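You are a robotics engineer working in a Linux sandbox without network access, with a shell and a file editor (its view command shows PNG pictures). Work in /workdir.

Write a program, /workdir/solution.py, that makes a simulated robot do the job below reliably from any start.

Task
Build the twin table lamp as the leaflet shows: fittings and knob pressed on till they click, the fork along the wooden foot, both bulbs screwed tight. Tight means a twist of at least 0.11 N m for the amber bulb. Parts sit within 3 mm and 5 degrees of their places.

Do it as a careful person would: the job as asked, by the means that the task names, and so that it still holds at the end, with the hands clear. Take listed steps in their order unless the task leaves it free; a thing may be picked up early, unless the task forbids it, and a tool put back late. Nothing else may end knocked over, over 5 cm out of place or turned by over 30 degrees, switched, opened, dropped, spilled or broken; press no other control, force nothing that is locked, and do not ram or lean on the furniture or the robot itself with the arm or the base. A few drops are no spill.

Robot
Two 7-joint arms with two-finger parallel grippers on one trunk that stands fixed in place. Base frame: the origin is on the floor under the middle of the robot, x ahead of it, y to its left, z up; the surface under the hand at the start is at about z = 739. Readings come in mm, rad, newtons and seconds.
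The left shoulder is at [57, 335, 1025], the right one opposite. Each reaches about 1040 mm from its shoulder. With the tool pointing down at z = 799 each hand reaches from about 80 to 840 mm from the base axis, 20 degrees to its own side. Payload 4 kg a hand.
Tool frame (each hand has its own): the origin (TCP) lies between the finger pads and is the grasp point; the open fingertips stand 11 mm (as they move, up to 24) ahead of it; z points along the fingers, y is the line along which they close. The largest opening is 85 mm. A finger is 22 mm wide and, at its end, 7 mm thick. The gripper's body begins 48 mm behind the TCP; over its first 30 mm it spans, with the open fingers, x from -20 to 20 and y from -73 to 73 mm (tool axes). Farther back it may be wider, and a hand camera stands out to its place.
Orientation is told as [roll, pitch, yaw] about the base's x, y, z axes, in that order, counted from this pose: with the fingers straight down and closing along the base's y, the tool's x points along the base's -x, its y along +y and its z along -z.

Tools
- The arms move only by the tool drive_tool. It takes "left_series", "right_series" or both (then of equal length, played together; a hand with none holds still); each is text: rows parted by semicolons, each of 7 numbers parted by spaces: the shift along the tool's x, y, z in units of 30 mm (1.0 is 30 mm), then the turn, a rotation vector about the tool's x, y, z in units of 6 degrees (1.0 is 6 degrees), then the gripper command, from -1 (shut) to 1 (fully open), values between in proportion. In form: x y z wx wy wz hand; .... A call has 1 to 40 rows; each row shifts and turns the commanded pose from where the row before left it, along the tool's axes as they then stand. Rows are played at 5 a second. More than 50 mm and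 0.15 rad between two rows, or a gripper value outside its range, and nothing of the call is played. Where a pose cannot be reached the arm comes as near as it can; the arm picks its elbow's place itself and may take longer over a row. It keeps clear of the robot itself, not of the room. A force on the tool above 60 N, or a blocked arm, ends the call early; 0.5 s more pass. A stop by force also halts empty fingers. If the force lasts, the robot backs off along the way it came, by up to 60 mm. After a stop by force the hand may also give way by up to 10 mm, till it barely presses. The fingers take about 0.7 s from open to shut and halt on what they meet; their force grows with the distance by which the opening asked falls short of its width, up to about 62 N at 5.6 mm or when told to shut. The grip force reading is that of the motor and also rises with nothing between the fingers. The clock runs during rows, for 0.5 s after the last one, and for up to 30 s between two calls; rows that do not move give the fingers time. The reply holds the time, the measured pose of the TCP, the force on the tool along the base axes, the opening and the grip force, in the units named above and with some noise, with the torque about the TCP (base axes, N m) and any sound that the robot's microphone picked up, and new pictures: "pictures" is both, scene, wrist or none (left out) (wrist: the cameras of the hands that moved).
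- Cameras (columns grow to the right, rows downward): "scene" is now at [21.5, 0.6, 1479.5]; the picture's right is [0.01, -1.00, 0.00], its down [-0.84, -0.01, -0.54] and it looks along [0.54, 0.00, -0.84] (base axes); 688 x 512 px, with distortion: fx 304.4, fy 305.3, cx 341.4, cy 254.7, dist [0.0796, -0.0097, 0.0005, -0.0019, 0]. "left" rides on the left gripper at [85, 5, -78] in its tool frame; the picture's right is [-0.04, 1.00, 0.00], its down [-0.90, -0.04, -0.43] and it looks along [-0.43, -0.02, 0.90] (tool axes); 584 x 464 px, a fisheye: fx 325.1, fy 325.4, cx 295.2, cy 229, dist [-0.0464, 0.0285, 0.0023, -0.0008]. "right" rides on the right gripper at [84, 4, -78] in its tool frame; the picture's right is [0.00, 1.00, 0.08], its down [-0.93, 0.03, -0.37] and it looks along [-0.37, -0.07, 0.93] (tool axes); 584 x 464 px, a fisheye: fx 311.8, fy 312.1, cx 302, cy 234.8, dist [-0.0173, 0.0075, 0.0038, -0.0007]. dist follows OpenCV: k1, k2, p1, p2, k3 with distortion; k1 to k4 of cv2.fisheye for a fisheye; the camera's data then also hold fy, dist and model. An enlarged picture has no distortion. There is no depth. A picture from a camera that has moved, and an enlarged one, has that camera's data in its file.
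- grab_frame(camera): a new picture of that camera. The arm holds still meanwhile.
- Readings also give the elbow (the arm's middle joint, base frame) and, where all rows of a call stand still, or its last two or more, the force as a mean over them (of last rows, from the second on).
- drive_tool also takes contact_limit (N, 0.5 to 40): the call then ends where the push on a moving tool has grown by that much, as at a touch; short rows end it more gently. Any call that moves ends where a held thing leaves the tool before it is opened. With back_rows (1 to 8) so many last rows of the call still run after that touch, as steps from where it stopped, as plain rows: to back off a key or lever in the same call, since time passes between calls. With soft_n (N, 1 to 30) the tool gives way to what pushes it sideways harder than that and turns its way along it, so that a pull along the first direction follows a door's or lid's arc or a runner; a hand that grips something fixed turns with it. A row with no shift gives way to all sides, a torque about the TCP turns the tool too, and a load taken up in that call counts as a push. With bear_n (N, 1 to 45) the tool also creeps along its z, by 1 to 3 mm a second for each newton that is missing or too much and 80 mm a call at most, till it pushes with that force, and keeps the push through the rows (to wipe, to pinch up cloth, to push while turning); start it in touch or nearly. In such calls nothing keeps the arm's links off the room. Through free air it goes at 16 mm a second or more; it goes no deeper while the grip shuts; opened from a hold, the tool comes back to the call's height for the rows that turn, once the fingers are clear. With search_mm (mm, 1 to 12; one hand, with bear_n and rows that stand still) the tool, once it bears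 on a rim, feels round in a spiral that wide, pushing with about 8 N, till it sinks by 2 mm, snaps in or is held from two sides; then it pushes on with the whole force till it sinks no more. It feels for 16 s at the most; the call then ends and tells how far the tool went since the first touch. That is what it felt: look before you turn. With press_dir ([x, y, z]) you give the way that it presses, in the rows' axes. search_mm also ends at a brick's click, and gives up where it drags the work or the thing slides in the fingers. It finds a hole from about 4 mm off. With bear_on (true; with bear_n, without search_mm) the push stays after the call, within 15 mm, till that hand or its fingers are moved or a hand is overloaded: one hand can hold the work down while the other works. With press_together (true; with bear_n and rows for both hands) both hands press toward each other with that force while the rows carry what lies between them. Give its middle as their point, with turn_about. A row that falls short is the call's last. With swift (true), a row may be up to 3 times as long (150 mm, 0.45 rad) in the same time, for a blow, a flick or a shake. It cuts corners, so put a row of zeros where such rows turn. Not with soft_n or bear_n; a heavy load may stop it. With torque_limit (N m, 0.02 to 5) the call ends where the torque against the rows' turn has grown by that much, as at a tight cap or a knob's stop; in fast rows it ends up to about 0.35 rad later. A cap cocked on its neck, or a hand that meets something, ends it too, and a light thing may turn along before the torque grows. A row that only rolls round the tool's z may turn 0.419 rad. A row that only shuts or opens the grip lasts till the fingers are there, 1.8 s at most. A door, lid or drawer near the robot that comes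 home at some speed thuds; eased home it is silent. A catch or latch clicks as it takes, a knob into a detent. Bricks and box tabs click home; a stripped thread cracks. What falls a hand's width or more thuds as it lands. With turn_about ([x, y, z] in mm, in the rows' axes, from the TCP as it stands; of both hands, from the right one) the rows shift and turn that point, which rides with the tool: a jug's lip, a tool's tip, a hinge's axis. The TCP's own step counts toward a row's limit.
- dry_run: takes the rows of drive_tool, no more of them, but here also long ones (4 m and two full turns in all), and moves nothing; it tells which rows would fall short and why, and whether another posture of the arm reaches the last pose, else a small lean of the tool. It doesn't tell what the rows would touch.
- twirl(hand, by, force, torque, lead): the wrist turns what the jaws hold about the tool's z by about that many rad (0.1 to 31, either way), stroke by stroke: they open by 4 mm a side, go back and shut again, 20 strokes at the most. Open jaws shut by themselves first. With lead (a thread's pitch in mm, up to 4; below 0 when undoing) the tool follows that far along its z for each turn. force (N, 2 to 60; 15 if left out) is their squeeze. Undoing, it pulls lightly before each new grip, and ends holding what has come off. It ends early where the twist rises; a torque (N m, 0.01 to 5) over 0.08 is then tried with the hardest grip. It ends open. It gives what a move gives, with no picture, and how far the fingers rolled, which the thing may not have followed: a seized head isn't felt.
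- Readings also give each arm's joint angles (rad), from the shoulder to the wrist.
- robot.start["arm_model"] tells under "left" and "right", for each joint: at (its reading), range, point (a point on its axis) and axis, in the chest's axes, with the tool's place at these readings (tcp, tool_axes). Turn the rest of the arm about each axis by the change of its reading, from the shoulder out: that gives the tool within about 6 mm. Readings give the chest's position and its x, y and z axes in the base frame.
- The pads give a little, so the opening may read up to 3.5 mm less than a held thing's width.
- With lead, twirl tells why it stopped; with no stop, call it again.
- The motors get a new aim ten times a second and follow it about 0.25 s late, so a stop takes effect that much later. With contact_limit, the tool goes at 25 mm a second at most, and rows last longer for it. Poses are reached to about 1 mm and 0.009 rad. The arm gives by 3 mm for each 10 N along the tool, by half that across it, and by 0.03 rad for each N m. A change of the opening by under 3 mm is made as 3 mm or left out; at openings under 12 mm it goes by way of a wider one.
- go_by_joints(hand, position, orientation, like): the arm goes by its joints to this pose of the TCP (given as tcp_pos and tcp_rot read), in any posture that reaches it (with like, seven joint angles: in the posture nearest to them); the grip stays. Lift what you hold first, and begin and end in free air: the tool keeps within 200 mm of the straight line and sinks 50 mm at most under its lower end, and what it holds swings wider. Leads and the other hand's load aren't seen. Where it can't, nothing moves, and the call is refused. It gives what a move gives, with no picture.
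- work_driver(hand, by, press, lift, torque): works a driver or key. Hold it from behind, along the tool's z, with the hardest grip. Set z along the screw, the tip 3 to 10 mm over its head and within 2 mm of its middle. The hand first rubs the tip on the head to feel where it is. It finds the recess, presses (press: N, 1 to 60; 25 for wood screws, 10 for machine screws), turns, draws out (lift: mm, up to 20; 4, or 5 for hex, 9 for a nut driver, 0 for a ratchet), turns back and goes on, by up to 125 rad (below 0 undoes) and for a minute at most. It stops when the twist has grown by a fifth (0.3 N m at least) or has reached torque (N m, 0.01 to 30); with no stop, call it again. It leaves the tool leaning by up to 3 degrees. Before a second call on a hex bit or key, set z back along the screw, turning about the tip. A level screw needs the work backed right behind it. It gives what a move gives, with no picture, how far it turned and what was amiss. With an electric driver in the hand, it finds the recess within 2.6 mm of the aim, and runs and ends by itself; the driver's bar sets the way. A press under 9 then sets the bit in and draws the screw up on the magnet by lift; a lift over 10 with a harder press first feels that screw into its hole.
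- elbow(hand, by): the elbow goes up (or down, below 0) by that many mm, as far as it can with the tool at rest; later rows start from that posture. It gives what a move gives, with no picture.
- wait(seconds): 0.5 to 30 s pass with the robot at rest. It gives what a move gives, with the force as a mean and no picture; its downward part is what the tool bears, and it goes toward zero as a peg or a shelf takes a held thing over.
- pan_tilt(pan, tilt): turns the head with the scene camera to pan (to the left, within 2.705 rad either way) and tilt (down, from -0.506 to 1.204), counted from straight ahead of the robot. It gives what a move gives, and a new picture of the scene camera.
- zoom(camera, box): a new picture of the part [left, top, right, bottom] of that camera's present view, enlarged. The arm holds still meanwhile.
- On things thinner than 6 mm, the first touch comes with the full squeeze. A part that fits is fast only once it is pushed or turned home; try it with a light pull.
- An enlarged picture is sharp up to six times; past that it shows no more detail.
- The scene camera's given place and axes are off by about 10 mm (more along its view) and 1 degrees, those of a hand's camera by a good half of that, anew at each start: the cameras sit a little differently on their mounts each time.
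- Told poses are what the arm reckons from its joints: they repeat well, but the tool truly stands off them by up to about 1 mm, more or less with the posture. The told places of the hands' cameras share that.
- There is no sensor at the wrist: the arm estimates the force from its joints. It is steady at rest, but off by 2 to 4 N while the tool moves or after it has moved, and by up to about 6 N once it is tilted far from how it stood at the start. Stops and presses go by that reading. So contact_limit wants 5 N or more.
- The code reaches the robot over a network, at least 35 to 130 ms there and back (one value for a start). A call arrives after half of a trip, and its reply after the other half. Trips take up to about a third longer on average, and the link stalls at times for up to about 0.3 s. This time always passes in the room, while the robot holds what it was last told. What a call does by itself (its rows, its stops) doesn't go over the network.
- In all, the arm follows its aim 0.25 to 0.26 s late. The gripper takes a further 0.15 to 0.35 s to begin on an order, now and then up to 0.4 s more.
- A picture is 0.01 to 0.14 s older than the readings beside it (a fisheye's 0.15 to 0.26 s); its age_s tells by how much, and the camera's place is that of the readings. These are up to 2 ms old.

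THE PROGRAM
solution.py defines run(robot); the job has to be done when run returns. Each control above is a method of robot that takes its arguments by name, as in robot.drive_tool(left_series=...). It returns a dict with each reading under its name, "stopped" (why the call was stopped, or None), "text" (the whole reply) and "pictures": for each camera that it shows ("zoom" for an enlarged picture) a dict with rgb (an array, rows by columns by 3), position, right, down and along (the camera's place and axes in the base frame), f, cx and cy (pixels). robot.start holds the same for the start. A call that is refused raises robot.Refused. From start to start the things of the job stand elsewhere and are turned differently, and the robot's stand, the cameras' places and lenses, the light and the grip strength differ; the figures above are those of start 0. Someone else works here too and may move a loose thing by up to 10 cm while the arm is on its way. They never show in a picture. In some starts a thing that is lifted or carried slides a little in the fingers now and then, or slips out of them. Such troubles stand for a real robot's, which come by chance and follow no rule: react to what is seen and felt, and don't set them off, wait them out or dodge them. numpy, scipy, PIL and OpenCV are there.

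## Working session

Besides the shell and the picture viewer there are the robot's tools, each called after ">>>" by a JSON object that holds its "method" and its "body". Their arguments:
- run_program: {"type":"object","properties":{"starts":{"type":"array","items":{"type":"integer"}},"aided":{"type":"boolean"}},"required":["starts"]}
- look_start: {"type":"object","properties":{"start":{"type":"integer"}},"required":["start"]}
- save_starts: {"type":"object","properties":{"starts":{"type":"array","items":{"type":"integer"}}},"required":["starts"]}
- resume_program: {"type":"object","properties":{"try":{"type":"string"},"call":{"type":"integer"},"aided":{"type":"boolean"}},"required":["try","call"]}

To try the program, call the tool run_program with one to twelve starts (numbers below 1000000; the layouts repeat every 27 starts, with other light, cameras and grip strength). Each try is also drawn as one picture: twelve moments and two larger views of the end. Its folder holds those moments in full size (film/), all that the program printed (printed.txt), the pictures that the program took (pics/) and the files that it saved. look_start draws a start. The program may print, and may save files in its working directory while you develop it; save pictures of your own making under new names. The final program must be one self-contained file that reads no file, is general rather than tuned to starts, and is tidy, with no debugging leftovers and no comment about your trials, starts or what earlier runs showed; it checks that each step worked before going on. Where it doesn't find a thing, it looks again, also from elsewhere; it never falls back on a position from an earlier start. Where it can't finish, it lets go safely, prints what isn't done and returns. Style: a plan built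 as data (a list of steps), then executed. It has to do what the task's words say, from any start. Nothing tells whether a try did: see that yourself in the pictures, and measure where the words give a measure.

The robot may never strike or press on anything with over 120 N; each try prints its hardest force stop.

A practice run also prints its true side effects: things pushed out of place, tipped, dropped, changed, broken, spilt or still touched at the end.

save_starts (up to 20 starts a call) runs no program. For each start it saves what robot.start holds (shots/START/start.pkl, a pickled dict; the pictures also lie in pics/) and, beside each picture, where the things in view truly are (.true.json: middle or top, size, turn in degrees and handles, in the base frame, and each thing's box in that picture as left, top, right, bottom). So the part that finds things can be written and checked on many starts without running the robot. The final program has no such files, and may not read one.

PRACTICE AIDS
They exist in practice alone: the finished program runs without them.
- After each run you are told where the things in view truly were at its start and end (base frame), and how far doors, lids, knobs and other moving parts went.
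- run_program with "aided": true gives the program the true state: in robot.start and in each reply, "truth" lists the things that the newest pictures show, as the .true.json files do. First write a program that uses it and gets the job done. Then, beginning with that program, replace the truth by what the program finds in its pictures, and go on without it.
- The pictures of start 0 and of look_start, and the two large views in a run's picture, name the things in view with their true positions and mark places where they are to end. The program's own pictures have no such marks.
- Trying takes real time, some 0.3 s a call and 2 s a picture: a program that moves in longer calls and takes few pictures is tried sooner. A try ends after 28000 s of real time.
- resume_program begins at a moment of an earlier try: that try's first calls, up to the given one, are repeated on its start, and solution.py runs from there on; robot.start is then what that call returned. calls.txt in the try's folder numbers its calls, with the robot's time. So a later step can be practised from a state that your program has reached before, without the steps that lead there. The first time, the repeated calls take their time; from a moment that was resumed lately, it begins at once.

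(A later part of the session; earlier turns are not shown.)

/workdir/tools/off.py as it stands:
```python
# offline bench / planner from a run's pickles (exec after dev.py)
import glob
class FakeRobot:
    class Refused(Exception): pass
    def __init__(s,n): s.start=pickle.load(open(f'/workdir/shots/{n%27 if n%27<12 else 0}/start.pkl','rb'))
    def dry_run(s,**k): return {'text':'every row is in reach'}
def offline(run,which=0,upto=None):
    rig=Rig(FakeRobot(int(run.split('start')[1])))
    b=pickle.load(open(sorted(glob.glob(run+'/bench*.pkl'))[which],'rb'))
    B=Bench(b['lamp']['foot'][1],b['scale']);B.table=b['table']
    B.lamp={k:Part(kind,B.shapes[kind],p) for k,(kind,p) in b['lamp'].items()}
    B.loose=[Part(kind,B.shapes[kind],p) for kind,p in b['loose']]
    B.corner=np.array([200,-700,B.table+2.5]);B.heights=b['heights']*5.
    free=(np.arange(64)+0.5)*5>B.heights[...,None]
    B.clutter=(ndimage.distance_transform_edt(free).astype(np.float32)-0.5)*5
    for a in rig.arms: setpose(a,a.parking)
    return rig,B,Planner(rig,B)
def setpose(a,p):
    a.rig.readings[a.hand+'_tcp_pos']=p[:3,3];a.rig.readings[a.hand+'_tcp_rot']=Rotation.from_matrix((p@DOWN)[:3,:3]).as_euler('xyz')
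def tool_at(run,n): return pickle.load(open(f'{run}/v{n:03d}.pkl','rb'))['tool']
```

```bash
cd /workdir && cat src/70_planner.py src/50_hand.py
```

```text
# ---------------------------------------------------------------- choosing grips and ways

@dataclass(frozen=True)
class Grip:
    """A zone on a part's axis where the fingers can pinch it."""
    width: float
    floor: float          # the fingertips reach down to this height on the part
    heights: tuple        # the pinch point lies between these
    skew: float = 0.1     # how far the closing line may point along the axis
    across: bool = False  # the fingers must close along the part's y
    cost: float = 0.0


GRIPS = {
    "knob": [Grip(28, 4.5, (9, 16))],
    "stem": [Grip(19.8, 56, (60, 75)), Grip(19.8, 22, (33, 38), cost=3)],
    "fork": [Grip(27.5, 24, (30, 44), across=True), Grip(20, 50.5, (57, 62), cost=2.5), Grip(27.5, 0, (7, 7), cost=3)],
    "cap": [Grip(27, 4, (8, 15))],
    "holder": [Grip(28, 28, (36, 45)), Grip(20, 0, (1, 1), cost=3)],
    "bulb": [Grip(36, 40, (40, 40), skew=0.5)],
    "shade": [Grip(56, 48, (50, 66))],
}
PAD_DEPTH, PAD_HALF_WIDTH = 8.5, 11.0  # the pinch point lies this far from a pad's end and from its sides
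LIFT, HOVER = 32.0, 62.0


@dataclass(eq=False)
class Hold:
    part: Part
    held: np.ndarray  # the part's pose in the tool frame
    width: float

    @property
    def opening(self):
        return round(self.width + 12)

    def tool(self, pose):
        """The tool's pose that puts the part at this pose."""
        return pose @ inverse(self.held)


@dataclass
class Way:
    """How an arm takes a part up, and where it can then put it."""
    cost: float
    arm: Arm
    hold: Hold
    pick: np.ndarray
    place: np.ndarray = None


def by_cost(ways):
    return sorted((way for way in ways if np.isfinite(way.cost)), key=lambda way: way.cost)


def backed(tool, by):
    return tool @ shift(-Z * by)


def hover(arm, tool):
    """The pose from which the tool comes in, and to which it goes back."""
    return arm.raised(backed(tool, HOVER), backed(tool, HOVER)[2, 3])


class Planner:
    """Weighs poses and paths against the arms' reach and the things on the table."""

    def __init__(self, rig, bench):
        self.rig, self.bench = rig, bench

    def clearances(self, arm, cloud, poses, without):
        """How near points that ride on the tool come to the table, the clutter, the other hand and each part."""
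        points = np.vstack([apply(pose, cloud) for pose in poses])
        gaps = [points[:, 2].min() - self.bench.table, self.bench.clutter_distance(points).min()]
        hands = [(PALM, other.pose) for other in self.rig.arms if other is not arm]
        for shape, pose in hands + self.bench.things(without):
            near = points[length(points - apply(pose, shape.middle)) < shape.radius + 30]
            gaps.append(shape.distance(apply(inverse(pose), near)).min() if len(near) else 30)
        return np.array(gaps)

    def cost(self, arm, hold, tool, lift):
        """How bad it is to close or open the fingers at this pose, with the part going straight up or down by lift."""
        poses = [tool, backed(tool, LIFT), shift(Z * lift) @ tool, hover(arm, tool)]
        strain = max(arm.strain(pose) for pose in poses)
        if np.isinf(strain):
            return strain
        table, *gaps = self.clearances(arm, hand_points(hold.opening), poses, hold.part)
        if min(table, *gaps) < 0:
            return np.inf
        return strain + sum((max(0, 15 - gap) / 10) ** 2 + 2 * max(0, 4 - gap) for gap in gaps)

    def holds(self, part, leans):
        """All ways in which fingers that close level can pinch the part, as (cost, hold, tool pose)."""
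        scale, axis, ground = self.bench.scale, part.pose[:3, 2], part.shape.lowest(part.pose)
        for grip, yaw, lean in itertools.product(GRIPS[part.kind], ROUND, np.radians(leans)):
            closing = ring(np.array(heading(part.pose[:3, 0]) + yaw))
            if abs(closing @ axis) > grip.skew or grip.across and abs(closing @ part.pose[:3, 1]) < 0.99:
                continue
            ahead = apply(turn(closing * lean), -Z)
            side = np.cross(closing, ahead)
            height = grip.floor * scale - PAD_DEPTH * (ahead @ axis) + PAD_HALF_WIDTH * abs(side @ axis)
            pinch = apply(part.pose, Z * np.clip(height, *np.multiply(grip.heights, scale)))
            pinch[2] = max(pinch[2], ground + 3 + PAD_DEPTH * np.cos(lean) + PAD_HALF_WIDTH * abs(np.sin(lean)))
            tool = backed(frame(side, closing, ahead, pinch), fingertip(grip.width * scale) - PAD_DEPTH)
            pose = part.pose if part.has_heading else part.pose @ turn(Z * yaw * np.sign(axis[2]))
            yield grip.cost + abs(lean) + 2 * lean ** 2 + 3 * abs(closing @ axis), \
                Hold(part, inverse(tool) @ pose, grip.width * scale), tool

    def picks(self, part, leans=np.arange(-60, 61, 7.5)):
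        """Ways of taking hold of the part, best first; the leans of the tool are in degrees."""
        ways = []
        for cost, hold, tool in self.holds(part, leans):
            if part.shape.distance(apply(inverse(hold.held), hand_points(hold.opening))).min() > 0.8:
                ways += [Way(cost + self.cost(arm, hold, tool, LIFT), arm, hold, tool) for arm in self.rig.arms]
        return by_cost(ways)

    def from_above(self, part, height, width, leans=(0,)):
        """Ways of bringing the fingertips down to a height on the part's axis, best first."""
        ways = []
        for arm, yaw, lean in itertools.product(self.rig.arms, ROUND, leans):
            tool = tool_pose(part.pose[:3, 3] + Z * height, yaw, lean * np.cross(unit(part.middle - arm.shoulder), Z))
            tool = backed(tool, fingertip(width))
            hold = Hold(part, inverse(tool) @ part.pose, width)
            ways.append(Way(10 * lean + self.cost(arm, hold, tool, 0), arm, hold, tool))
        return by_cost(ways)

    def first_feasible(self, ways):
        """The first of the ways whose pick the robot can get to, or None."""
        for way in ways[:30]:
            there = self.route(way.arm, way.arm.pose, hover(way.arm, way.pick), None)
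            if there and way.arm.can_follow([*there, way.pick]):
                return way
        return None

    def placings(self, way, goals, lift, most_lean):
        """The way, carried on to each of the part's goal poses that suits it, best first."""
        arm, hold, ways = way.arm, way.hold, []
        end_on = max(0, 0.9 - angle(apply(inverse(hold.held), arm.mount[:3, 3]) - hold.part.shape.middle, Z))
        for tool in map(hold.tool, goals):
            lean = angle(tool[:3, 2], -Z)
            if lean < most_lean:
                cost = 2 * lean + 2 * lean ** 2 + end_on * (10 if hold.part.kind == "bulb" else 1)
                ways.append(Way(way.cost + cost + self.cost(arm, hold, tool, lift), arm, hold, way.pick, tool))
        return by_cost(ways)

    def transfer(self, picks, goals, lift, most_lean):
        """The best way from one of the picks to one of the goals that the robot can follow, or None."""
        ways = []
        for pick in picks:
            if len(ways) > 8 and pick.cost > ways[8].cost:
                break
            ways = by_cost(ways + self.placings(pick, goals, lift, most_lean)[:2])
        for way in ways[:20]:
            arm, lifted, above = way.arm, shift(Z * LIFT) @ way.pick, shift(Z * lift) @ way.place
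            there = self.route(arm, arm.pose, hover(arm, way.pick), None)
            onward = there and self.route(arm, lifted, above, way.hold)
            if onward and arm.can_follow([*there, way.pick, lifted, *onward, way.place]):
                return way
        return None

    def cloud(self, hold):
        """Points on the hand and on what it holds."""
        if hold is None:
            return hand_points(WIDEST)
        return np.vstack([hand_points(round(hold.width)), apply(hold.held, hold.part.shape.skin(5)[0])])

    def is_roomy(self, arm, pose):
        return self.clearances(arm, self.cloud(None), [pose], None).min() > 25

    def route(self, arm, start, end, hold):
        """Waypoints from start to end, over the loose things and clear of the lamp; None if there are none."""
        cloud, load = self.cloud(hold), hold and hold.part
        needed = np.minimum(self.clearances(arm, cloud, [start, end], load), 23) - 3
        for floor in self.bench.table + np.arange(115, 330, 35):
            rises = [(pose, floor - apply(pose, cloud)[:, 2].min()) for pose in (start, end)]
            waypoints = [arm.raised(pose, pose[2, 3] + rise) for pose, rise in rises if rise > 5] + [end]
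            poses = arm.path([start, *waypoints], 15, 0.12)
            if all(map(arm.reaches, poses[2:])) and (self.clearances(arm, cloud, poses, load) > needed).all():
                return waypoints
        return None

    def vantage(self, arm, above, mouth):
        """A pose near the given one from which the camera sees the mouth of a seat past the held part."""
        hold, rim = arm.hold, mouth + 14 * ring(ROUND)
        options = [(above, -np.inf)]
        for share, rise in itertools.product((0.25, 0.5, 0.75, 1), (0, 20, 50, 90)):
            pose = shift(share * (mouth - (above @ arm.mount)[:3, 3]) * [1, 1, 0]) @ above
            pose = arm.raised(pose, pose[2, 3] + rise)
            camera = pose @ arm.mount
            ray, back = mouth - camera[:3, 3], inverse(pose @ hold.held)
            line = arm.line(above, pose, 10, 1)
            if (np.isfinite(arm.strain(pose)) and angle(ray, camera[:3, 2]) < 0.5
                    and self.clearances(arm, self.cloud(hold), line, hold.part).min() > 6):
                hidden = hold.part.shape.hides(apply(back, rim), apply(back, camera[:3, 3])).mean()
                options.append((pose, -2 * hidden - angle(ray, -Z) - abs(rise - 20) / 200))
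        return best_of(options)[0]


# ---------------------------------------------------------------- the hand's shape

WIDEST = 85.0


def fingertip(gap):
    """How far the fingertips stand ahead of the TCP: each finger swings on a 57.5 mm link."""
    return np.sqrt(57.5 ** 2 - (gap / 2 - 5.7) ** 2) - 33.5


def link(side, start, end, width, thickness):
    """A bar of the finger linkage between two (y, z) points of the tool frame."""
    start, end = (np.array([0, side * y, z]) for y, z in (start, end))
    return Box("black", (width, thickness, length(end - start) + thickness),
               shift((start + end) / 2) @ turn(swing(Z, end - start)), thickness / 2.01)


@lru_cache(maxsize=None)
def finger_shape(gap):
    y, z = gap / 2, fingertip(gap)
    crank = np.arcsin(36.8 / 57.5) - np.arcsin((y - 5.7) / 57.5) - 0.117
    knuckle = (30.6 + 31.7 * np.cos(crank), -83.5 + 31.7 * np.sin(crank))
    return Shape(*(solid for side in (-1, 1) for solid in (
        Box("black", (22, 7.5, 38), shift([0, side * (y + 3.75), z - 19])),
        Box("black", (16, 8, 38), shift([0, side * (y + 10), z - 24]), 2),
        link(side, (y + 7.5, z - 44), (y + 25.5, z - 51), 20, 12),
        link(side, (y + 7.5, z - 44.5), (13.2, -77.5), 39, 12),
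        link(side, (y + 25.5, z - 51), knuckle, 27, 12),
        link(side, (30.6, -83.5), knuckle, 22, 14))))


PALM = Shape(
    Box("black", (30, 46, 30), shift([0, 0, -63]), 3),
    Box("black", (40, 76, 40), shift([0, 0, -85]), 5),
    rod("black", 39, -150, -98),
    Box("black", (36, 36, 36), shift([88, 0, -94]) @ turn(Y * -0.44), 3),
    Box("black", (50, 16, 26), shift([58, 0, -113]), 3),
    Box("black", (26, 36, 44), shift([-42, 0, -101]), 3),
    Box("pale", (50, 96, 40), shift([58, 0, -153]), 5),
    rod("pale", 44, -260, -150),
    rod("pale", 65, -370, -260))


@lru_cache(maxsize=None)
def hand_points(gap):
    """Points all over the hand; the palm and wrist are taken a little larger than they are."""
    points, normals, _ = PALM.skin(14)
    return np.vstack([finger_shape(gap).skin(9)[0], points + 4 * normals])
```

```bash
cd /workdir && cat src/80_builder.py
```

```text
# ---------------------------------------------------------------- doing the steps

TABLE_GUESS = 739.0
STATIONS = [(440, 320, 0.1), (570, 330, 0.4), (720, 320, 0.45), (720, 80, 0.45), (570, 90, 0.4), (410, 80, 0.3)]
CIRCUIT = [(2.4, 0, 0), (1.2, 0.1, 0.45), (1.2, 0.1, -0.4), (0, 0.45, 0), (-1.2, 0.1, 0.4), (-1.2, 0.1, -0.45),
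           (-2.4, 0.15, 0)]
ATTEMPTS = 6
NECK = 28.0               # the height on a bulb down to which the turning fingers reach
THREAD = 13.5             # how far a bulb turns till it is home
SNUG, TIGHT = 0.06, 0.16  # twists in N m; the job asks for 0.11


class Builder:
    """Looks, takes the parts and fits them."""

    def __init__(self, robot):
        self.rig = Rig(robot)
        self.bench = self.planner = None
        self.rolled = 0.0  # how far the present bulb has been turned

    # ---- moving and looking

    def travel(self, arm, pose):
        """Takes an arm to the pose through free air, with the other one parked unless it holds the lamp."""
        for other in self.rig.arms:
            if other is not arm and not other.hold:
                self.park(other)
        self.move(arm, pose)

    def park(self, arm):
        if length(arm.position - arm.parking[:3, 3]) > 15:
            self.move(arm, arm.parking)
            arm.untwist()

    def move(self, arm, pose):
        waypoints = self.planner.route(arm, arm.pose, pose, arm.hold) if self.planner else [pose]
        if not waypoints:
            raise Trouble(f"the {arm.hand} arm has no clear way")
        arm.go(*waypoints, step=30 if arm.hold else 45)

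    def tour(self, arm, poses):
        """Wide pictures from as many of the poses as the arm can get to."""
        arm.asked_gap, views = WIDEST, []
        for pose in poses:
            if np.isfinite(arm.strain(pose)) and (not self.planner or self.planner.is_roomy(arm, pose)):
                self.travel(arm, pose)
                views.append(arm.look_wide())
        return views

    def look_over_table(self, outward):
        return [view for arm in self.rig.arms for view in self.tour(arm, [
            tool_pose([x, arm.side * (y + outward), TABLE_GUESS + 300], arm.side * np.pi, (0, -lean))
            for x, y, lean in STATIONS])]

    def look_round(self, arm, point, distance):
        """Pictures of a point from all sides: the circuit lists the hand's roll and its outward and sideways lean."""
        bearing = heading(point - arm.shoulder)
        out, sideways = ring(bearing + np.array([0, np.pi / 2]))
        turns = [tool_pose([0, 0, 0], bearing + np.pi + roll, out * aside - sideways * ahead) for roll, ahead, aside in CIRCUIT]
        poses = [shift(point - apply(turned @ arm.mount, Z * distance)) @ turned for turned in turns]
        return self.tour(arm, [arm.raised(pose, max(pose[2, 3], TABLE_GUESS + 155)) for pose in poses])

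    def get_bearings(self, outward):
        """Finds the foot, calibrates both hand cameras on it, and takes stock."""
        views, shape = self.look_over_table(outward), SHAPES["foot"].scaled(0.97)
        learn_table_colour(views, TABLE_GUESS)
        rough, merit = rough_foot(shape, Volume(views, TABLE_GUESS))
        if merit < CREDIBLE:
            raise Trouble("the foot is not to be seen")
        for arm in self.rig.arms[::-1]:
            views += self.look_round(arm, apply(rough, shape.middle), 260)
            arm.go(arm.raised(arm.pose, TABLE_GUESS + 260))
        found = calibrate(shape, rough, views)
        if found is None:
            raise Trouble("the pictures of the foot disagree")
        bench = Bench(found[0], 0.97 * found[1])
        bench.update(Volume(views, bench.table), PLAN[0])
        self.bench, self.planner = bench, Planner(self.rig, bench)

    def take_stock(self, step, outward):
        views = self.look_over_table(outward)
        for arm in self.rig.arms[::-1]:
            views += self.look_round(arm, np.array([560, arm.side * (100 + outward), self.bench.table]), 380)
        self.bench.update(Volume(views, self.bench.table), step)

    def sight(self, arm, part):
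        """Measures a part's pose from near by."""
        view = arm.look(part.middle, part.shape.radius + 12)
        pose, merit = part.locate([view], self.bench.things(part), rise=1.5 if part.kind == "fork" else 0.3)
        if merit < CREDIBLE:
            raise Trouble(f"the {part.kind} is not where it was")
        part.pose = pose

    def sight_load(self, arm):
        """Measures how the part sits in the fingers; returns how far that is from what was thought."""
        hold, tool = arm.hold, arm.pose
        shape, thought = hold.part.shape, tool @ hold.held
        view = arm.look(apply(thought, shape.middle), shape.radius + 10)
        plane = [unit(np.cross(apply(thought, shape.middle) - view.eye, tool[:3, 1])), 0.2 * tool[:3, 1]]
        moves = freedom(1.5, 1, 1.5, 0.01, 0.04, 0.03 * (hold.part.kind == "fork"), axes=tool)
        pose, merit = locate(shape, [thought], [view], moves, span=4, plane=plane)
        if merit < 0.55:
            pinch = apply(tool, Z * (fingertip(hold.width) - PAD_DEPTH))
            guesses = [shift(-Z * sunk) @ turn(tool[:3, 1] * by, pinch) @ thought
                       for sunk in (0, 4, 8) for by in spaced(-0.4, 0.4, 0.08)]
            pose, merit = best_of([(pose, merit), locate(shape, guesses, [view], 2 * moves, span=8, plane=plane)])
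        if merit < CREDIBLE:
            raise Trouble(f"the {hold.part.kind} does not show in the fingers as it should")
        hold.held = inverse(tool) @ pose
        return length(pose[:3, 3] - thought[:3, 3])

    def sight_seat(self, arm, step, views):
        """Adds a picture of the step's seat to the views; returns the seat's pose by all of them."""
        owner = self.bench.lamp[step.onto]
        views.append(arm.look(self.mouth(step), 40))
        if arm.hold:
            views[-1].screens.append((arm.hold.part.shape, arm.pose @ arm.hold.held))
        screens = self.bench.things(owner, *self.bench.loose)
        pose, merit = locate(owner.shape, [owner.pose], views, freedom(4, 4, 0.7, 0, 0, 0), screens, span=8)
        if merit < CREDIBLE:
            raise Trouble(f"the {step.onto} is not where it was")
        return self.bench.seat(step, pose)

    def sight_lamp(self):
        """Measures from above how foot and fork stand."""
        middle = self.bench.lamp["fork"].middle
        arm = min(self.rig.arms, key=lambda arm: abs(length(arm.shoulder - middle) - 580))
        bearing = heading(middle - arm.shoulder)
        turned = tool_pose([0, 0, 0], bearing + np.pi, -0.4 * ring(np.array(bearing + np.pi / 2)))
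        arm.asked_gap = WIDEST
        self.travel(arm, arm.raised(shift(middle - apply(turned @ arm.mount, Z * 290)) @ turned, middle[2] + 185))
        if not self.bench.follow_lamp([arm.look(middle, 170)]):
            raise Trouble("the lamp is not where it was")

    def mouth(self, step):
        return self.bench.seat(step)[:3, 3] + Z * min(step.depth, 15)

    # ---- taking and putting down

    def take(self, way):
        """Closes the fingers on a part."""
        arm, hold, part = way.arm, way.hold, way.hold.part
        part.pose, arm.asked_gap = way.pick @ hold.held, hold.opening
        self.travel(arm, hover(arm, way.pick))
        self.sight(arm, part)
        arm.go(backed(hold.tool(part.pose), LIFT))
        self.sight(arm, part)
        if arm.feel(hold.tool(part.pose)):
            raise Trouble(f"the fingers met something on their way to the {part.kind}")
        arm.settle(hold.tool(part.pose))
        hold.held = inverse(arm.pose) @ part.pose
        arm.open_to(0)
        if abs(arm.gap - hold.width) > 4:
            arm.open_to(hold.opening)
            raise Trouble(f"the fingers did not close on the {part.kind}")
        arm.hold = hold

    def take_up(self, way):
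        self.take(way)
        way.arm.go(shift(Z * LIFT) @ way.arm.pose, step=10)
        self.sight_load(way.arm)

    def let_go(self, arm):
        arm.open_to(arm.hold.opening)
        self.back_off(arm)

    @staticmethod
    def back_off(arm):
        arm.go(backed(arm.pose, LIFT), hover(arm, arm.pose), step=15)

    def placing(self, arm, goals, lift, most_lean):
        """The tool's best pose for putting what it holds at one of the goals, or None."""
        for way in self.planner.placings(Way(0, arm, arm.hold, arm.pose), goals, lift, most_lean)[:10]:
            route = self.planner.route(arm, arm.pose, shift(Z * lift) @ way.place, arm.hold)
            if route and arm.can_follow([*route, way.place]):
                return way.place
        return None

    def put_down(self, arm):
        """Puts the held part on a free spot of the table, as near to upright as it goes."""
        part = arm.hold.part
        for tilt in table_tilts(part.kind):
            tool = self.placing(arm, self.bench.resting_poses(part, tilt), LIFT, 1.25)
            if tool is not None:
                goal = tool @ arm.hold.held
                self.travel(arm, shift(Z * LIFT) @ tool)
                arm.feel(shift(-Z * 2) @ tool, limit=5)
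                part.pose = goal
                return self.let_go(arm)
        raise Trouble(f"there is no place to put the {part.kind} down")

    def slide_lamp(self, crowded=()):
        """Slides the lamp by its stem to where the hands have more room and reach."""
        self.clear_hands()
        slide, stem = self.bench.better_stand(crowded), self.bench.lamp.get("stem")
        way = stem and self.planner.first_feasible(self.planner.picks(stem, np.arange(-75, 76, 7.5)))
        if slide is None or not way:
            raise Trouble("the lamp stands badly and cannot be moved")
        self.take(way)
        start = way.arm.position
        way.arm.feel(shift(slide) @ way.arm.pose, limit=25)
        self.bench.move(self.bench.lamp.values(), shift((way.arm.position - start) * [1, 1, 0]))
        self.let_go(way.arm)
        if self.bench.crown:
            self.sight_lamp()

    def seated_poses(self, step, seat):
        """The poses that the part may have in its seat."""
        if step.kind == "fork":
            return [shift(seat[:3, 3]) @ turn(Z * (heading(self.bench.lamp["foot"].pose[:3, 0]) + yaw)) for yaw in (0, np.pi)]
        return [shift(seat[:3, 3]) @ turn(Z * yaw) for yaw in ROUND]

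    def entry(self, step):
        """The goals of a step, the height from which the part comes down, and how far the tool may lean."""
        return (self.seated_poses(step, self.bench.seat(step)), step.depth * self.bench.scale + 10,
                1.25 if step.kind == "bulb" else 0.6)

    def fetch(self, step):
        """Takes up a part so that it can go into its seat; one that lies badly is put down better first."""
        for _ in range(4):
            parts = [part for part in self.bench.loose if part.kind == step.kind]
            if not parts:
                raise Trouble(f"no {step.kind} is to be seen")
            self.clear_hands()
            picks = {part: self.planner.picks(part) for part in parts}
            way = self.planner.transfer(by_cost(sum(picks.values(), [])), *self.entry(step))
            if way:
                self.take_up(way)
                return way.arm
            detours = (self.planner.transfer(picks[part], self.bench.resting_poses(part, tilt), LIFT, 1.2)
                       for tilt in table_tilts(step.kind) for part in parts)
            way = next(filter(None, detours), None)
            if way:
                self.take_up(way)
                self.put_down(way.arm)
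            else:
                self.slide_lamp(parts)
        raise Trouble(f"no hand can take the {step.kind} to its seat")

    # ---- fitting

    def line_up(self, arm, step):
        """Brings the held part right over the mouth of its seat; returns the seat's measured pose."""
        goals, lift, most_lean = self.entry(step)
        tool = self.placing(arm, goals, lift, most_lean + 0.15)
        if tool is None:
            raise Trouble(f"the {step.kind} cannot get to its seat as it is held")
        self.travel(arm, self.planner.vantage(arm, shift(Z * lift) @ tool, self.mouth(step)))
        self.sight_load(arm)
        views = []
        seat = self.sight_seat(arm, step, views)
        for _ in range(3):
            arm.go(self.over_seat(arm, step, seat, lift), step=20)
            if self.sight_load(arm) < 1.5:
                break
        seat = self.sight_seat(arm, step, views)
        arm.go(self.over_seat(arm, step, seat, lift - 6))
        arm.settle(self.over_seat(arm, step, seat, lift - 6))
        return seat

    def over_seat(self, arm, step, seat, height):
        """The nearest pose of the tool at which the held part stands upright over the seat."""
        now = arm.pose @ arm.hold.held
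        goal = shift(seat[:3, 3] - now[:3, 3]) @ turn(swing(now[:3, 2], Z), now[:3, 3]) @ now
        if step.kind == "fork":
            goal = max(self.seated_poses(step, seat), key=lambda pose: pose[:3, 0] @ now[:3, 0])
        return shift(Z * height) @ arm.hold.tool(goal)

    @staticmethod
    def left_to_go(arm, seat):
        return (arm.pose @ arm.hold.held)[2, 3] - seat[2, 3]

    def enter(self, arm, step, within):
        """Leads the held part into its seat till it is within so many mm of home; returns the seat's pose."""
        for _ in range(3):
            seat = self.line_up(arm, step)
            start = arm.pose
            arm.feel(shift(-Z * (self.left_to_go(arm, seat) + 1.5)) @ start, limit=6)
            for force, options in ((20 if step.action == "press_on" else 9, {}), (9, {"search_mm": 3})):
                if within < self.left_to_go(arm, seat) < 25:
                    arm.bear(force, **options)
                    arm.bear(1)
            if self.left_to_go(arm, seat) < within:
                return seat
            arm.go(shift(Z * 6) @ start, step=10)
        raise Trouble(f"the {step.kind} does not go into its seat")

    def leave_in_seat(self, arm, step, seat):
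        """Lets the part go; returns how far above home it is then seen to stand."""
        part = self.bench.lamp[step.name] = arm.hold.part
        self.bench.loose = [other for other in self.bench.loose if other is not part]
        part.pose = shift(Z * max(self.left_to_go(arm, seat), 0)) @ seat
        self.let_go(arm)
        return self.check_seat(arm, step, seat)

    def check_seat(self, arm, step, seat):
        part = self.bench.lamp[step.name]
        pose, merit = self.bench.in_seat(step, seat, [arm.look(part.middle, part.shape.radius + 12)])
        if merit < CREDIBLE:
            raise Trouble(f"the {step.name} does not show in its seat")
        if step.kind == "fork":
            part.pose = shift(seat[:3, 3]) @ turn(Z * heading(pose[:3, 0]))
        return pose[2, 3] - seat[2, 3]

    def press(self, arm, forces):
        """Pushes down harder and harder till there is a click, then eases off."""
        for force in forces:
            if not self.rig.clicked:
                arm.bear(force)
        arm.bear(1)

    def press_on(self, step):
        """Presses a part into its seat till it clicks: as it is held, and if need be with the shut fingertips."""
        if step.name not in self.bench.lamp:
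            arm = self.fetch(step)
            seat = self.enter(arm, step, step.depth * self.bench.scale - 3)
            self.press(arm, (14, 22))
            self.leave_in_seat(arm, step, seat)
        if not self.rig.clicked:
            self.press_with_fingertips(step)

    def press_with_fingertips(self, step):
        part = self.bench.lamp[step.name]
        self.clear_hands()
        way = self.planner.first_feasible(self.planner.from_above(part, 2 * part.shape.middle[2], 0, (0, 0.15, 0.3)))
        if not way:
            raise Trouble(f"no hand can press on the {step.name}")
        if not self.come_down(way, step, gap=0, beyond=7):
            raise Trouble(f"the fingers did not meet the {step.name}")
        self.press(way.arm, (25, 35, 45, 54))
        self.back_off(way.arm)
        if not self.rig.clicked and self.check_seat(way.arm, step, self.sight_seat(way.arm, step, [])) > 1:
            raise Trouble(f"the {step.name} has not clicked home")

    def come_down(self, way, step, gap, beyond=0):
        """Lowers a hand on to a part that stands in its seat; tells whether it touched something."""
        arm, way.arm.asked_gap = way.arm, gap
        self.travel(arm, hover(arm, way.pick))
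        seat = self.sight_seat(arm, step, [])
        proud = np.clip(self.check_seat(arm, step, seat), 0, step.depth)
        tool = shift(seat[:3, 3] - way.hold.part.pose[:3, 3] + Z * proud) @ way.pick
        arm.go(shift(Z * 30) @ tool)
        arm.settle(shift(Z * 30) @ tool)
        return arm.feel(shift(-Z * beyond) @ tool)

    def set_on(self, step):
        """Sets a shade over its bulb on to the holder."""
        if step.name in self.bench.lamp:
            if self.bench.lamp[step.name].pose[2, 3] - self.bench.seat(step)[2, 3] < 3:
                return
            self.bench.loose.append(self.bench.lamp.pop(step.name))
        arm = self.fetch(step)
        if self.leave_in_seat(arm, step, self.enter(arm, step, 2.5)) > 3:
            raise Trouble(f"the {step.name} does not sit on its holder")

    def screw_in(self, step):
        """Stands a bulb in its socket and turns it tight; if the holder turns along, the other hand steadies it."""
        if not self.ways_to_turn(step):
            self.slide_lamp()
        if step.name not in self.bench.lamp:
            arm = self.fetch(step)
            self.leave_in_seat(arm, step, self.enter(arm, step, 11 * self.bench.scale))
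        if self.turn_bulb(step, self.ways_to_turn(step)):
            return
        ways = self.ways_to_turn(step)
        holds = self.planner.picks(self.bench.lamp[step.onto], (-90, 90))
        steadying = self.planner.first_feasible([hold for hold in holds if {way.arm for way in ways} - {hold.arm}])
        if not steadying:
            raise Trouble(f"no hand can steady the {step.onto}")
        self.take(steadying)
        if not self.turn_bulb(step, [way for way in ways if way.arm is not steadying.arm]):
            raise Trouble(f"the {step.name} does not get tight")

    def ways_to_turn(self, step):
        self.clear_hands()
        bulb = self.bench.lamp.get(step.name) or Part(step.kind, self.bench.shapes[step.kind], self.bench.seat(step))
        return self.planner.from_above(bulb, NECK * self.bench.scale, 40)

    def turn_bulb(self, step, ways):
        """Runs a bulb down till it is snug and gives it a short last twist; tells whether it is home and tight."""
        way = self.planner.first_feasible(ways)
        if not way:
            raise Trouble(f"no hand can turn the {step.name}")
        if self.come_down(way, step, way.hold.opening):
            raise Trouble(f"the fingers met something on their way to the {step.name}")
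        arm = way.arm
        for torque, end in ((SNUG, THREAD + 2), (TIGHT, THREAD)):
            if self.rolled < THREAD - 2:
                self.rolled += arm.twirl(end - self.rolled, torque)[0]
        _, tight = arm.twirl(0.4, TIGHT)
        self.back_off(arm)
        arm.unwind()
        home = self.rolled > THREAD - 2 or self.check_seat(arm, step, self.sight_seat(arm, step, [])) < 3
        way.hold.part.pose = self.bench.seat(step)
        self.clear_hands()
        self.sight_lamp()
        return tight and home

    def straighten(self, step):
        """Sees whether the fork still lies along the foot, and swings it back by a shade if not."""
        foot, fork = self.bench.lamp["foot"], self.bench.lamp[step.name]
        for _ in range(4):
            self.sight_lamp()
            twist = wrap(heading(fork.pose[:3, 0]) - heading(foot.pose[:3, 0]), np.pi)
            if abs(twist) < np.radians(1.5):
                return
            self.clear_hands()
            shades = [part for part in self.bench.crown if part.kind == "shade"]
            way = self.planner.first_feasible(by_cost(sum(map(self.planner.picks, shades), [])))
            if not way:
                break
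            self.take(way)
            way.arm.feel(turn(Z * -twist, fork.pose[:3, 3]) @ way.arm.pose, limit=25)
            self.let_go(way.arm)
        raise Trouble("the fork does not lie along the foot")

    # ---- the whole job

    def clear_hands(self):
        """Puts down whatever is held and takes both hands out of the way."""
        for arm in sorted(self.rig.arms, key=lambda arm: (bool(arm.hold), arm.position[2])):
            if arm.hold and arm.hold.part in self.bench.lamp.values():
                self.let_go(arm)
            elif arm.hold:
                self.put_down(arm)
            elif self.planner and not self.planner.is_roomy(arm, arm.pose):
                self.back_off(arm)
            self.park(arm)

    def carry_out(self, step):
        """Does a step; after trouble it clears the hands, looks over the table anew and tries again."""
        self.rig.clicked, self.rolled = False, 0.0
        for attempt in range(ATTEMPTS):
            outward = (0, 0, 200, -60)[attempt % 4]
            try:
                if attempt:
                    self.clear_hands()
                if not self.bench:
                    self.get_bearings(outward)
                elif attempt:
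                    self.take_stock(step, outward)
                getattr(self, step.action)(step)
                return True
            except Trouble as trouble:
                print(f"{step.name}: {trouble}")
        return False


def run(robot):
    builder = Builder(robot)
    for arm in builder.rig.arms:
        arm.unwind()
    undone = list(itertools.dropwhile(builder.carry_out, PLAN))
    try:
        builder.clear_hands()
    except Trouble as trouble:
        print(f"The hands are not clear: {trouble}")
    print("Not done: " + ", ".join(f"{step.action} {step.name}" for step in undone) if undone else "The lamp is built.")
```

```bash
cd /workdir && cat src/25_parts.py exp/dbg.py exp/sim.py
```

```text
# ---------------------------------------------------------------- the kit, at its drawn size

def arc(radius, height, first, last, count):
    return [(max(radius * np.cos(a), 0).round(6), height + radius * np.sin(a))
            for a in np.radians(np.linspace(first, last, count))]


def fork_arm(side):
    outward = shift([0, 0, 34.5]) @ turn(Y * side * np.pi / 2)
    bend = [shift([side * (48 + 14 * np.sin(a)), 0, 48.5 - 14 * np.cos(a)]) @ turn(Y * side * (np.pi / 2 - a))
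            for a in np.radians([15, 45, 75])]
    return [rod("pale", 13.6, 0, 26, outward, rims=(2,)),
            rod("pale", 10, 24, 40, outward, rims=()),
            rod("pale", 13.6, 38, 48, outward, rims=(1,)),
            *(rod("pale", 13.3, -6.5, 6.5, at, rims=()) for at in bend),
            Lathe("pale", [(0, 48), (13.7, 48), (13.7, 68), (11.2, 68), (10.2, 67), (10.2, 54), (0, 54)], (2, 4),
                  shift([side * 62, 0, 0]))]


SHAPES = {
    "foot": Shape(
        Box("brown", (179.4, 109.4, 30), shift([0, 0, 18.6]), 3),
        rod("pale", 26, 34, 37, shift([0, 12, 0])),
        tube("pale", 10.15, 13.75, 37, 57, shift([0, 12, 0]), rims=(2, 3)),
        rod("brass", 16, 33, 34.2, shift([58, -28, 0]), rims=(2,)),
        rod("brass", 3, 33, 47, shift([58, -28, 0]), rims=())),
    "knob": Shape(Lathe("black", [(0, 13), (3.2, 13), (3.2, 0), (14, 0), (14, 17), (12.5, 18.5), (0, 18.5)], (2, 3, 4))),
    "stem": Shape(tube("pale", 7.7, 9.9, 0, 80)),
    "fork": Shape(
        Lathe("pale", [(0, 20), (10.2, 20), (10.2, 0), (13.75, 0), (13.75, 49), (0, 49)], (2, 3, 4)),
        rod("pale", 10, 49, 61), *fork_arm(1), *fork_arm(-1)),
    "cap": Shape(Lathe("red", [(0, 12), (10.2, 12), (10.2, 0), (13.5, 0), (13.5, 16.5), (10.5, 19.6), (0, 20.5)], (2, 3, 4, 5))),
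    "holder": Shape(Lathe("black", [(0, 0), (9, 0), (10, 1), (10, 13), (28, 13), (28, 16), (25, 16), (25, 21), (23, 25),
                                    (14, 25), (14, 48), (8.4, 48), (7.3, 47), (7.3, 32), (0, 32)],
                          (2, 4, 5, 7, 8, 10, 11))),
    "bulb": Shape(
        Lathe("pale", [(0, 0), (3, 0), (6.6, 4), (6.6, 16), (0, 16)]),
        Lathe("pale", [(0, 16), (7, 16), (9, 18), (13.5, 27), (0, 27)], (1, 3)),
        Lathe("amber", [(0, 27), (13.5, 27), *arc(18, 40, -30, 90, 33)])),
    "shade": Shape(tube("pale", 25.5, 28, 0, 70)),
}

# The tilts, in degrees about its own x axis, at which each part can come to rest.
REST_TILTS = {"foot": (0,), "fork": (0, 90, 180), "shade": (0, 90), "holder": (0, 35, 114, 180), "bulb": (0, 71),
              "stem": (0, 90), "cap": (0, 90, 180), "knob": (0, 90, 180)}


def rest_turns(kind, tilt):
    """The ways in which a part can be turned when it rests at that tilt."""
    yaws = np.radians(np.arange(0, 360, 10)) if tilt % 180 or kind in ("foot", "fork") else [0]
    return [turn(Z * yaw) @ turn(X * np.radians(tilt)) for yaw in yaws]


def table_tilts(kind):
    """The tilts at which a part can be put on the bare table."""
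    return [tilt for tilt in REST_TILTS[kind] if tilt or kind != "bulb"]




# ================================================================ DEBUG (not part of the final file)
import pickle, sys, time, traceback
from PIL import Image
np.set_printoptions(precision=1,suppress=True,linewidth=200)
_log=open('log.txt','w')
def log(*a): print(re.sub(r' +',' ',' '.join(map(str,a))).replace('[ ','['),file=_log,flush=True)
_call=Rig.call
_n=[0]
def call(self,name,**kw):
    _n[0]+=1
    r=_call(self,name,**kw)
    h='left' if 'left_series' in kw or kw.get('hand')=='left' or kw.get('camera')=='left' else 'right'
    extra=[l for l in r['text'].split('\n') if not re.match(r'(left_|right_|chest|stopped in|head pan|time:|.*times; it has|(left|right) joints allow)',l)]
    o={k:v for k,v in kw.items() if 'series' not in k and k!='press_dir'}
    A=self.arms[h=='right']
    if name=='zoom':
        p=r['pictures']['zoom'];Image.fromarray(p['rgb']).save(f'v{_n[0]:03d}.png',compress_level=1)
        pickle.dump(dict({k:v for k,v in p.items() if k!='rgb'},camera=kw['camera'],tool=A.pose,gap=A.gap,fix=A.lens.fix,tint=A.lens.table_tint),open(f'v{_n[0]:03d}.pkl','wb'))
    elif name!='dry_run': log(f' #{_n[0]}',name.replace('drive_tool',''),h[0],o or '','t',r['time'],np.array(r[h+'_tcp_pos']),'F',np.array(r[h+'_ft_force']),'gap',r[h+'_finger_gap'],'J',np.array(r[h+'_joint angles']),(r['stopped'] or '').split('; the comm')[0].replace('the force on the tool changed by as much as was asked','TOUCH'),extra or '')
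    else: log(f' #{_n[0]}',name,h[0],r['text'][:200].replace('\n',' '))
    return r
Rig.call=call
_pic=Arm.picture
def picture(self,rays):
    v=_pic(self,rays);v.n=_n[0];return v
Arm.picture=picture
_locate=locate;_fits=[];_B=[]
def locate(shape,guesses,views,moves,screens=(),span=6.0,plane=(X,Y)):
    pose,merit=_locate(shape,guesses,views,moves,screens,span,plane)
    f=sys._getframe(1);who=f.f_code.co_name
    if who in('locate','in_seat'): who=f.f_back.f_code.co_name
    if who!='apparent_pose':
        kind=([k for b in _B for k,s in b.shapes.items() if s is shape]+['?'])[0];g=guesses[0] if len(guesses)<8 else guesses[len(guesses)//(6 if who=='sight_load' else 2)]
        d=pose[:3,3]-g[:3,3];rv=np.degrees(rotation_vector(pose@inverse(g)))
        if who=='sight_load': R=f.f_locals['tool'][:3,:3];d=d@R;rv=rv@R
        log('fit',who,kind,[v.n for v in views][:2],'d',d,'rot',rv,f'm {merit:.2f}')
        _fits.append((who,kind,[v.n for v in views],g,pose,merit));pickle.dump((_B[-1].scale,_fits),open('fits.pkl','wb'))
    return pose,merit
_init=Bench.__init__
def init(self,*a): _init(self,*a);_B.append(self);log('bench',self.lamp['foot'].pose[:3,3],round(self.scale,3))
Bench.__init__=init
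_find=Volume.find
def find(self,kind,shape,screens):
    p,m=_find(self,kind,shape,screens)
    log('found',kind,*([] if p is None else [apply(p,shape.middle),round(np.degrees(angle(p[:3,2],Z)))]),f'{m:.2f}');return p,m
Volume.find=find
_mc=Bench.map_clutter
def mc(self,vol):
    _mc(self,vol);pickle.dump(dict(views=[v.n for v in vol.views],fix=[(v.lens.fix,v.lens.table_tint) for v in vol.views],scale=self.scale,table=self.table,heights=(self.clutter<0).sum(2).astype(np.uint8),lamp={k:(p.kind,p.pose) for k,p in self.lamp.items()},loose=[(p.kind,p.pose) for p in self.loose]),open(f'bench{_n[0]:03d}.pkl','wb'))
Bench.map_clutter=mc
_tr=Planner.transfer
def tr(self,picks,*a):
    w=_tr(self,picks,*a)
    log('way',len(picks),*([w.arm.hand,f'cost {w.cost:.1f} width {w.hold.width:.0f} lean',*(round(np.degrees(angle(t[:3,2],-Z))*np.sign(t[2,0]+1e-9)) for t in (w.pick,w.place)),w.pick[:3,3],w.place[:3,3]] if w else [None]));return w
Planner.transfer=tr
_co=Builder.carry_out
def co(self,step):
    log('STEP',step.action,step.name,'call',_n[0],'cpu',round(time.process_time()));return _co(self,step)
Builder.carry_out=co
_ltg=Builder.left_to_go
def ltg(arm,seat):
    d=(arm.pose@arm.hold.held)[:3,3]-seat[:3,3]
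    if getattr(ltg,'n',0)!=_n[0]: log('togo',d[2].round(1),'side',(d*[1,1,0])@arm.pose[:3,:2])
    ltg.n=_n[0];return _ltg(arm,seat)
Builder.left_to_go=staticmethod(ltg)
def _ti(self,*a): Exception.__init__(self,*a);log('TROUBLE',*a)
Trouble.__init__=_ti
_run=run
def run(robot):
    try: _run(robot)
    except Exception: log('CRASH',traceback.format_exc());raise
    import resource
    log('END cpu',round(time.process_time()),'rss',resource.getrusage(0).ru_maxrss//1000)
# offline planning simulator: perfect execution and sight
exec(open('/workdir/tools/dev.py').read());exec(open('/workdir/tools/off.py').read())
def drive(s,poses,**o):
    setpose(s,poses[-1])
    if o.get('bear_n',0)>30: s.rig.clicked=True
    s.rig.readings[s.hand+'_finger_gap']=s.asked_gap or getattr(s,'w',0)
    return {'stopped':'touch' if 'contact_limit' in o and s.asked_gap==0 and not s.hold else None}
Arm.drive=drive;Arm.untwist=Arm.unwind=lambda s:None
Arm.twirl=lambda s,by,t:(13.3,t<.1 or any(a.hold for a in s.rig.arms))
Builder.sight=lambda s,a,p:None;Builder.sight_load=lambda s,a:0;Builder.sight_seat=lambda s,a,st,v:s.bench.seat(st);Builder.check_seat=lambda *a:0
Arm.look=lambda *a:None;Bench.follow_lamp=lambda *a:True
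OUT=[];_take=Builder.take
def take(s,way):
    way.arm.w=way.hold.width;f=sys._getframe(1).f_code.co_name
    OUT.append({'slide_lamp':'SLIDE','take_up':'','screw_in':'st'}.get(f,f)+f'{way.cost:.0f}');_take(s,way)
Builder.take=take
def perturb(B,rng):
    for p in [B.lamp['foot']]+B.loose:
        for _ in range(20):
            q=shift(rng.uniform(0,50 if p.kind=='foot' else 100)*ring(np.array(rng.uniform(0,7))))@turn(Z*rng.uniform(0,7),p.middle)@p.pose
            pts=apply(q,p.shape.skin(5)[0])
            if p.kind!='fork' and B.room(pts,p).min()>12 and pts[:,0].mean()<815 and pts[:,0].min()>270: p.pose=q;break
for arg in sys.argv[1:]:
    k,seed=map(int,arg.split(':'));t0=time.time()
    rig,B,P=offline(f'runs/013_start{k}');b=Builder.__new__(Builder);b.rig,b.bench,b.planner=rig,B,P;OUT.clear()
    if seed: perturb(B,np.random.default_rng(seed*100+k))
    f=B.lamp['foot'];OUT.append(str([*f.middle[:2].round().astype(int).tolist(),round(np.degrees(heading(f.pose[:3,0])))]))
    for st in PLAN:
        rig.clicked=False;b.rolled=0;OUT.append('|'+st.kind[:2])
        try: getattr(b,st.action)(st)
        except Trouble as t: OUT.append(f'TROUBLE {t} '+str([p.middle.round()[:2] for p in B.loose if p.kind==st.kind]));break
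    print(arg,*OUT,f'{time.time()-t0:.0f}s',flush=True)
```

```bash
cd /workdir && cat tools/off.py tools/dev.py tools/build.sh tools/snaps.py | head -120; ls runs | tail -20; du -sh runs; df -h . | tail -1
```

```text
# offline bench / planner from a run's pickles (exec after dev.py)
import glob
class FakeRobot:
    class Refused(Exception): pass
    def __init__(s,n): s.start=pickle.load(open(f'/workdir/shots/{n%27 if n%27<12 else 0}/start.pkl','rb'))
    def dry_run(s,**k): return {'text':'every row is in reach'}
def offline(run,which=0,upto=None):
    rig=Rig(FakeRobot(int(run.split('start')[1])))
    b=pickle.load(open(sorted(glob.glob(run+'/bench*.pkl'))[which],'rb'))
    B=Bench(b['lamp']['foot'][1],b['scale']);B.table=b['table']
    B.lamp={k:Part(kind,B.shapes[kind],p) for k,(kind,p) in b['lamp'].items()}
    B.loose=[Part(kind,B.shapes[kind],p) for kind,p in b['loose']]
    B.corner=np.array([200,-700,B.table+2.5]);B.heights=b['heights']*5.
    free=(np.arange(64)+0.5)*5>B.heights[...,None]
    B.clutter=(ndimage.distance_transform_edt(free).astype(np.float32)-0.5)*5
    for a in rig.arms: setpose(a,a.parking)
    return rig,B,Planner(rig,B)
def setpose(a,p):
    a.rig.readings[a.hand+'_tcp_pos']=p[:3,3];a.rig.readings[a.hand+'_tcp_rot']=Rotation.from_matrix((p@DOWN)[:3,:3]).as_euler('xyz')
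def tool_at(run,n): return pickle.load(open(f'{run}/v{n:03d}.pkl','rb'))['tool']
import glob,pickle,sys,os,time
import numpy as np
from PIL import Image
np.set_printoptions(precision=2,suppress=True,linewidth=200)
for f in sorted(glob.glob('/workdir/src/*.py')): exec(compile(open(f).read(),f,'exec'))
def load(path,lens,screens=()):
    d=pickle.load(open(path+'.pkl','rb')); d['rgb']=np.array(Image.open(path+'.png').convert('RGB'))
    v=View(d,lens,screens); v.d=d; v.name=path.split('/')[-1]; return v
def overlay(v,items,k=1,crop=None):
    im=cv2.resize(v.rgb,None,fx=k,fy=k,interpolation=cv2.INTER_CUBIC)
    for i,(s,T) in enumerate(items):
        p=seen_outline(s,T,v,items[:i]+items[i+1:])[0]
        for u in (v.project(p)+.5)*k-.5: cv2.circle(im,(int(u[0]*16),int(u[1]*16)),14,(255,0,255),-1,cv2.LINE_AA,4)
    return im
def mont(ims,cols,size=None,out='/tmp/m.png'):
    if size: ims=[cv2.resize(i,None,fx=size/max(i.shape[:2]),fy=size/max(i.shape[:2]),interpolation=cv2.INTER_AREA) for i in ims]
    h=max(i.shape[0] for i in ims);w=max(i.shape[1] for i in ims)
    W=np.zeros((h*((len(ims)+cols-1)//cols),w*cols,3),np.uint8)
    for k,i in enumerate(ims): W[k//cols*h:k//cols*h+i.shape[0],k%cols*w:k%cols*w+i.shape[1]]=i
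    Image.fromarray(W).save(out)
def rect(v,o,ax,ay,xr,yr,k,step=5):
    xs=np.arange(xr[0],xr[1],1/k);ys=np.arange(yr[1],yr[0],-1/k)
    P=o+xs[None,:,None]*np.array(ax)+ys[:,None,None]*np.array(ay)
    im=sample(v.rgb,v.project(P)).copy(); im=(255*(im/255.)**.6).astype(np.uint8); g=im.copy()
    for x in range(int(np.ceil(xr[0]/step))*step,int(xr[1]),step):
        u=int(round((x-xr[0])*k));cv2.line(g,(u,0),(u,9999),(0,0,255),1)
        if x%(2*step)==0: [cv2.putText(q,str(x),(u-8,12),0,.4,(255,0,0),1) for q in (im,g)]
    for y in range(int(np.ceil(yr[0]/step))*step,int(yr[1]),step):
        u=int(round((yr[1]-y)*k));cv2.line(g,(0,u),(9999,u),(0,0,255),1)
        if y%(2*step)==0: [cv2.putText(q,str(y),(0,u+4),0,.4,(255,0,0),1) for q in (im,g)]
    return cv2.addWeighted(im,.7,g,.3,0)
if os.path.exists('/tmp/m.png'): os.remove('/tmp/m.png')
def survey_data(k,run='013'):
    d=f'/workdir/runs/{run}_start{k}';L={'left':Lens(),'right':Lens()};V=[]
    for f in sorted(glob.glob(d+'/v*.pkl')):
        p=pickle.load(open(f,'rb'));V.append(load(f[:-4],L[p['camera']],[(finger_shape(round(p['gap'])),p['tool'])]))
    T=pickle.load(open(d+'/truth.pkl','rb')) if os.path.exists(d+'/truth.pkl') else None
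    return V,L,T
KIND={'wooden lamp foot':'foot','drilled pipe shade':'shade','black dimmer knob':'knob','white stem pipe':'stem','grey pipe fork':'fork','red end cap':'cap','black lamp holder':'holder','amber bulb':'bulb'}
STARTS=[0,1,2,3,31,5,6,7,8,9,10,11]
def calibrated(k):
    V,L,T=survey_data(k);foot,s,L['left'].fix,L['right'].fix=pickle.load(open('/workdir/exp/cal.pkl','rb'))[k]
    return V,T,foot,s
def tinted(k):
    V,T,foot,s=calibrated(k)
    G=grid(spaced(280,760,15),spaced(-450,450,15),[foot[2,3]])
    for L in {v.lens for v in V}:
        L.table_tint=np.median(np.vstack([sample(v.tint,v.project(G[in_sight(G,v,[])])) for v in V if v.lens is L]),0)[:2]
    return V,T,foot,{n:v.scaled(s) for n,v in SHAPES.items()}
cd /workdir; cat src/*.py > solution.py; for f in "$@"; do cat exp/$f.py >> solution.py; done; python3 -c "import ast;ast.parse(open('/workdir/solution.py').read())"
import sys,re
for d in sys.argv[1:]:
    try: L=open(d+'/log.txt').read().split('\n')
    except: continue
    out=[];cur=None
    for l in L:
        if l.startswith('STEP'): cur=[' '.join(l.split(' call')[0].split()[2:]).replace('first ','1').replace('second ','2')];out.append(cur)
        elif l.startswith('togo'): cur.append('<'+l.split()[1]+'>')
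        elif 'bear_n' in l or 'heard' in l:
            n=re.search(r"bear_n': (\d+)",l);n=n[1] if n else 'feel'
            if n!='1' or 'heard' in l: cur.append(n+('S' if 'search' in l else '')+('*' if 'snap' in l else '!' if 'heard' in l else ''))
    print(d.split('_')[-1],' | '.join(' '.join(c[:1]+c[2:]) for c in out if len(c)>1))
013_start6
013_start7
013_start8
013_start9
014_start4
015_start27
015_start28
015_start29
015_start30
015_start32
015_start33
015_start34
015_start35
015_start36
015_start37
015_start38
015_start58
016_start27
017_start33
018_start33
1.6G	runs
/dev/vda        252G  3.0G   79G   4% /
```

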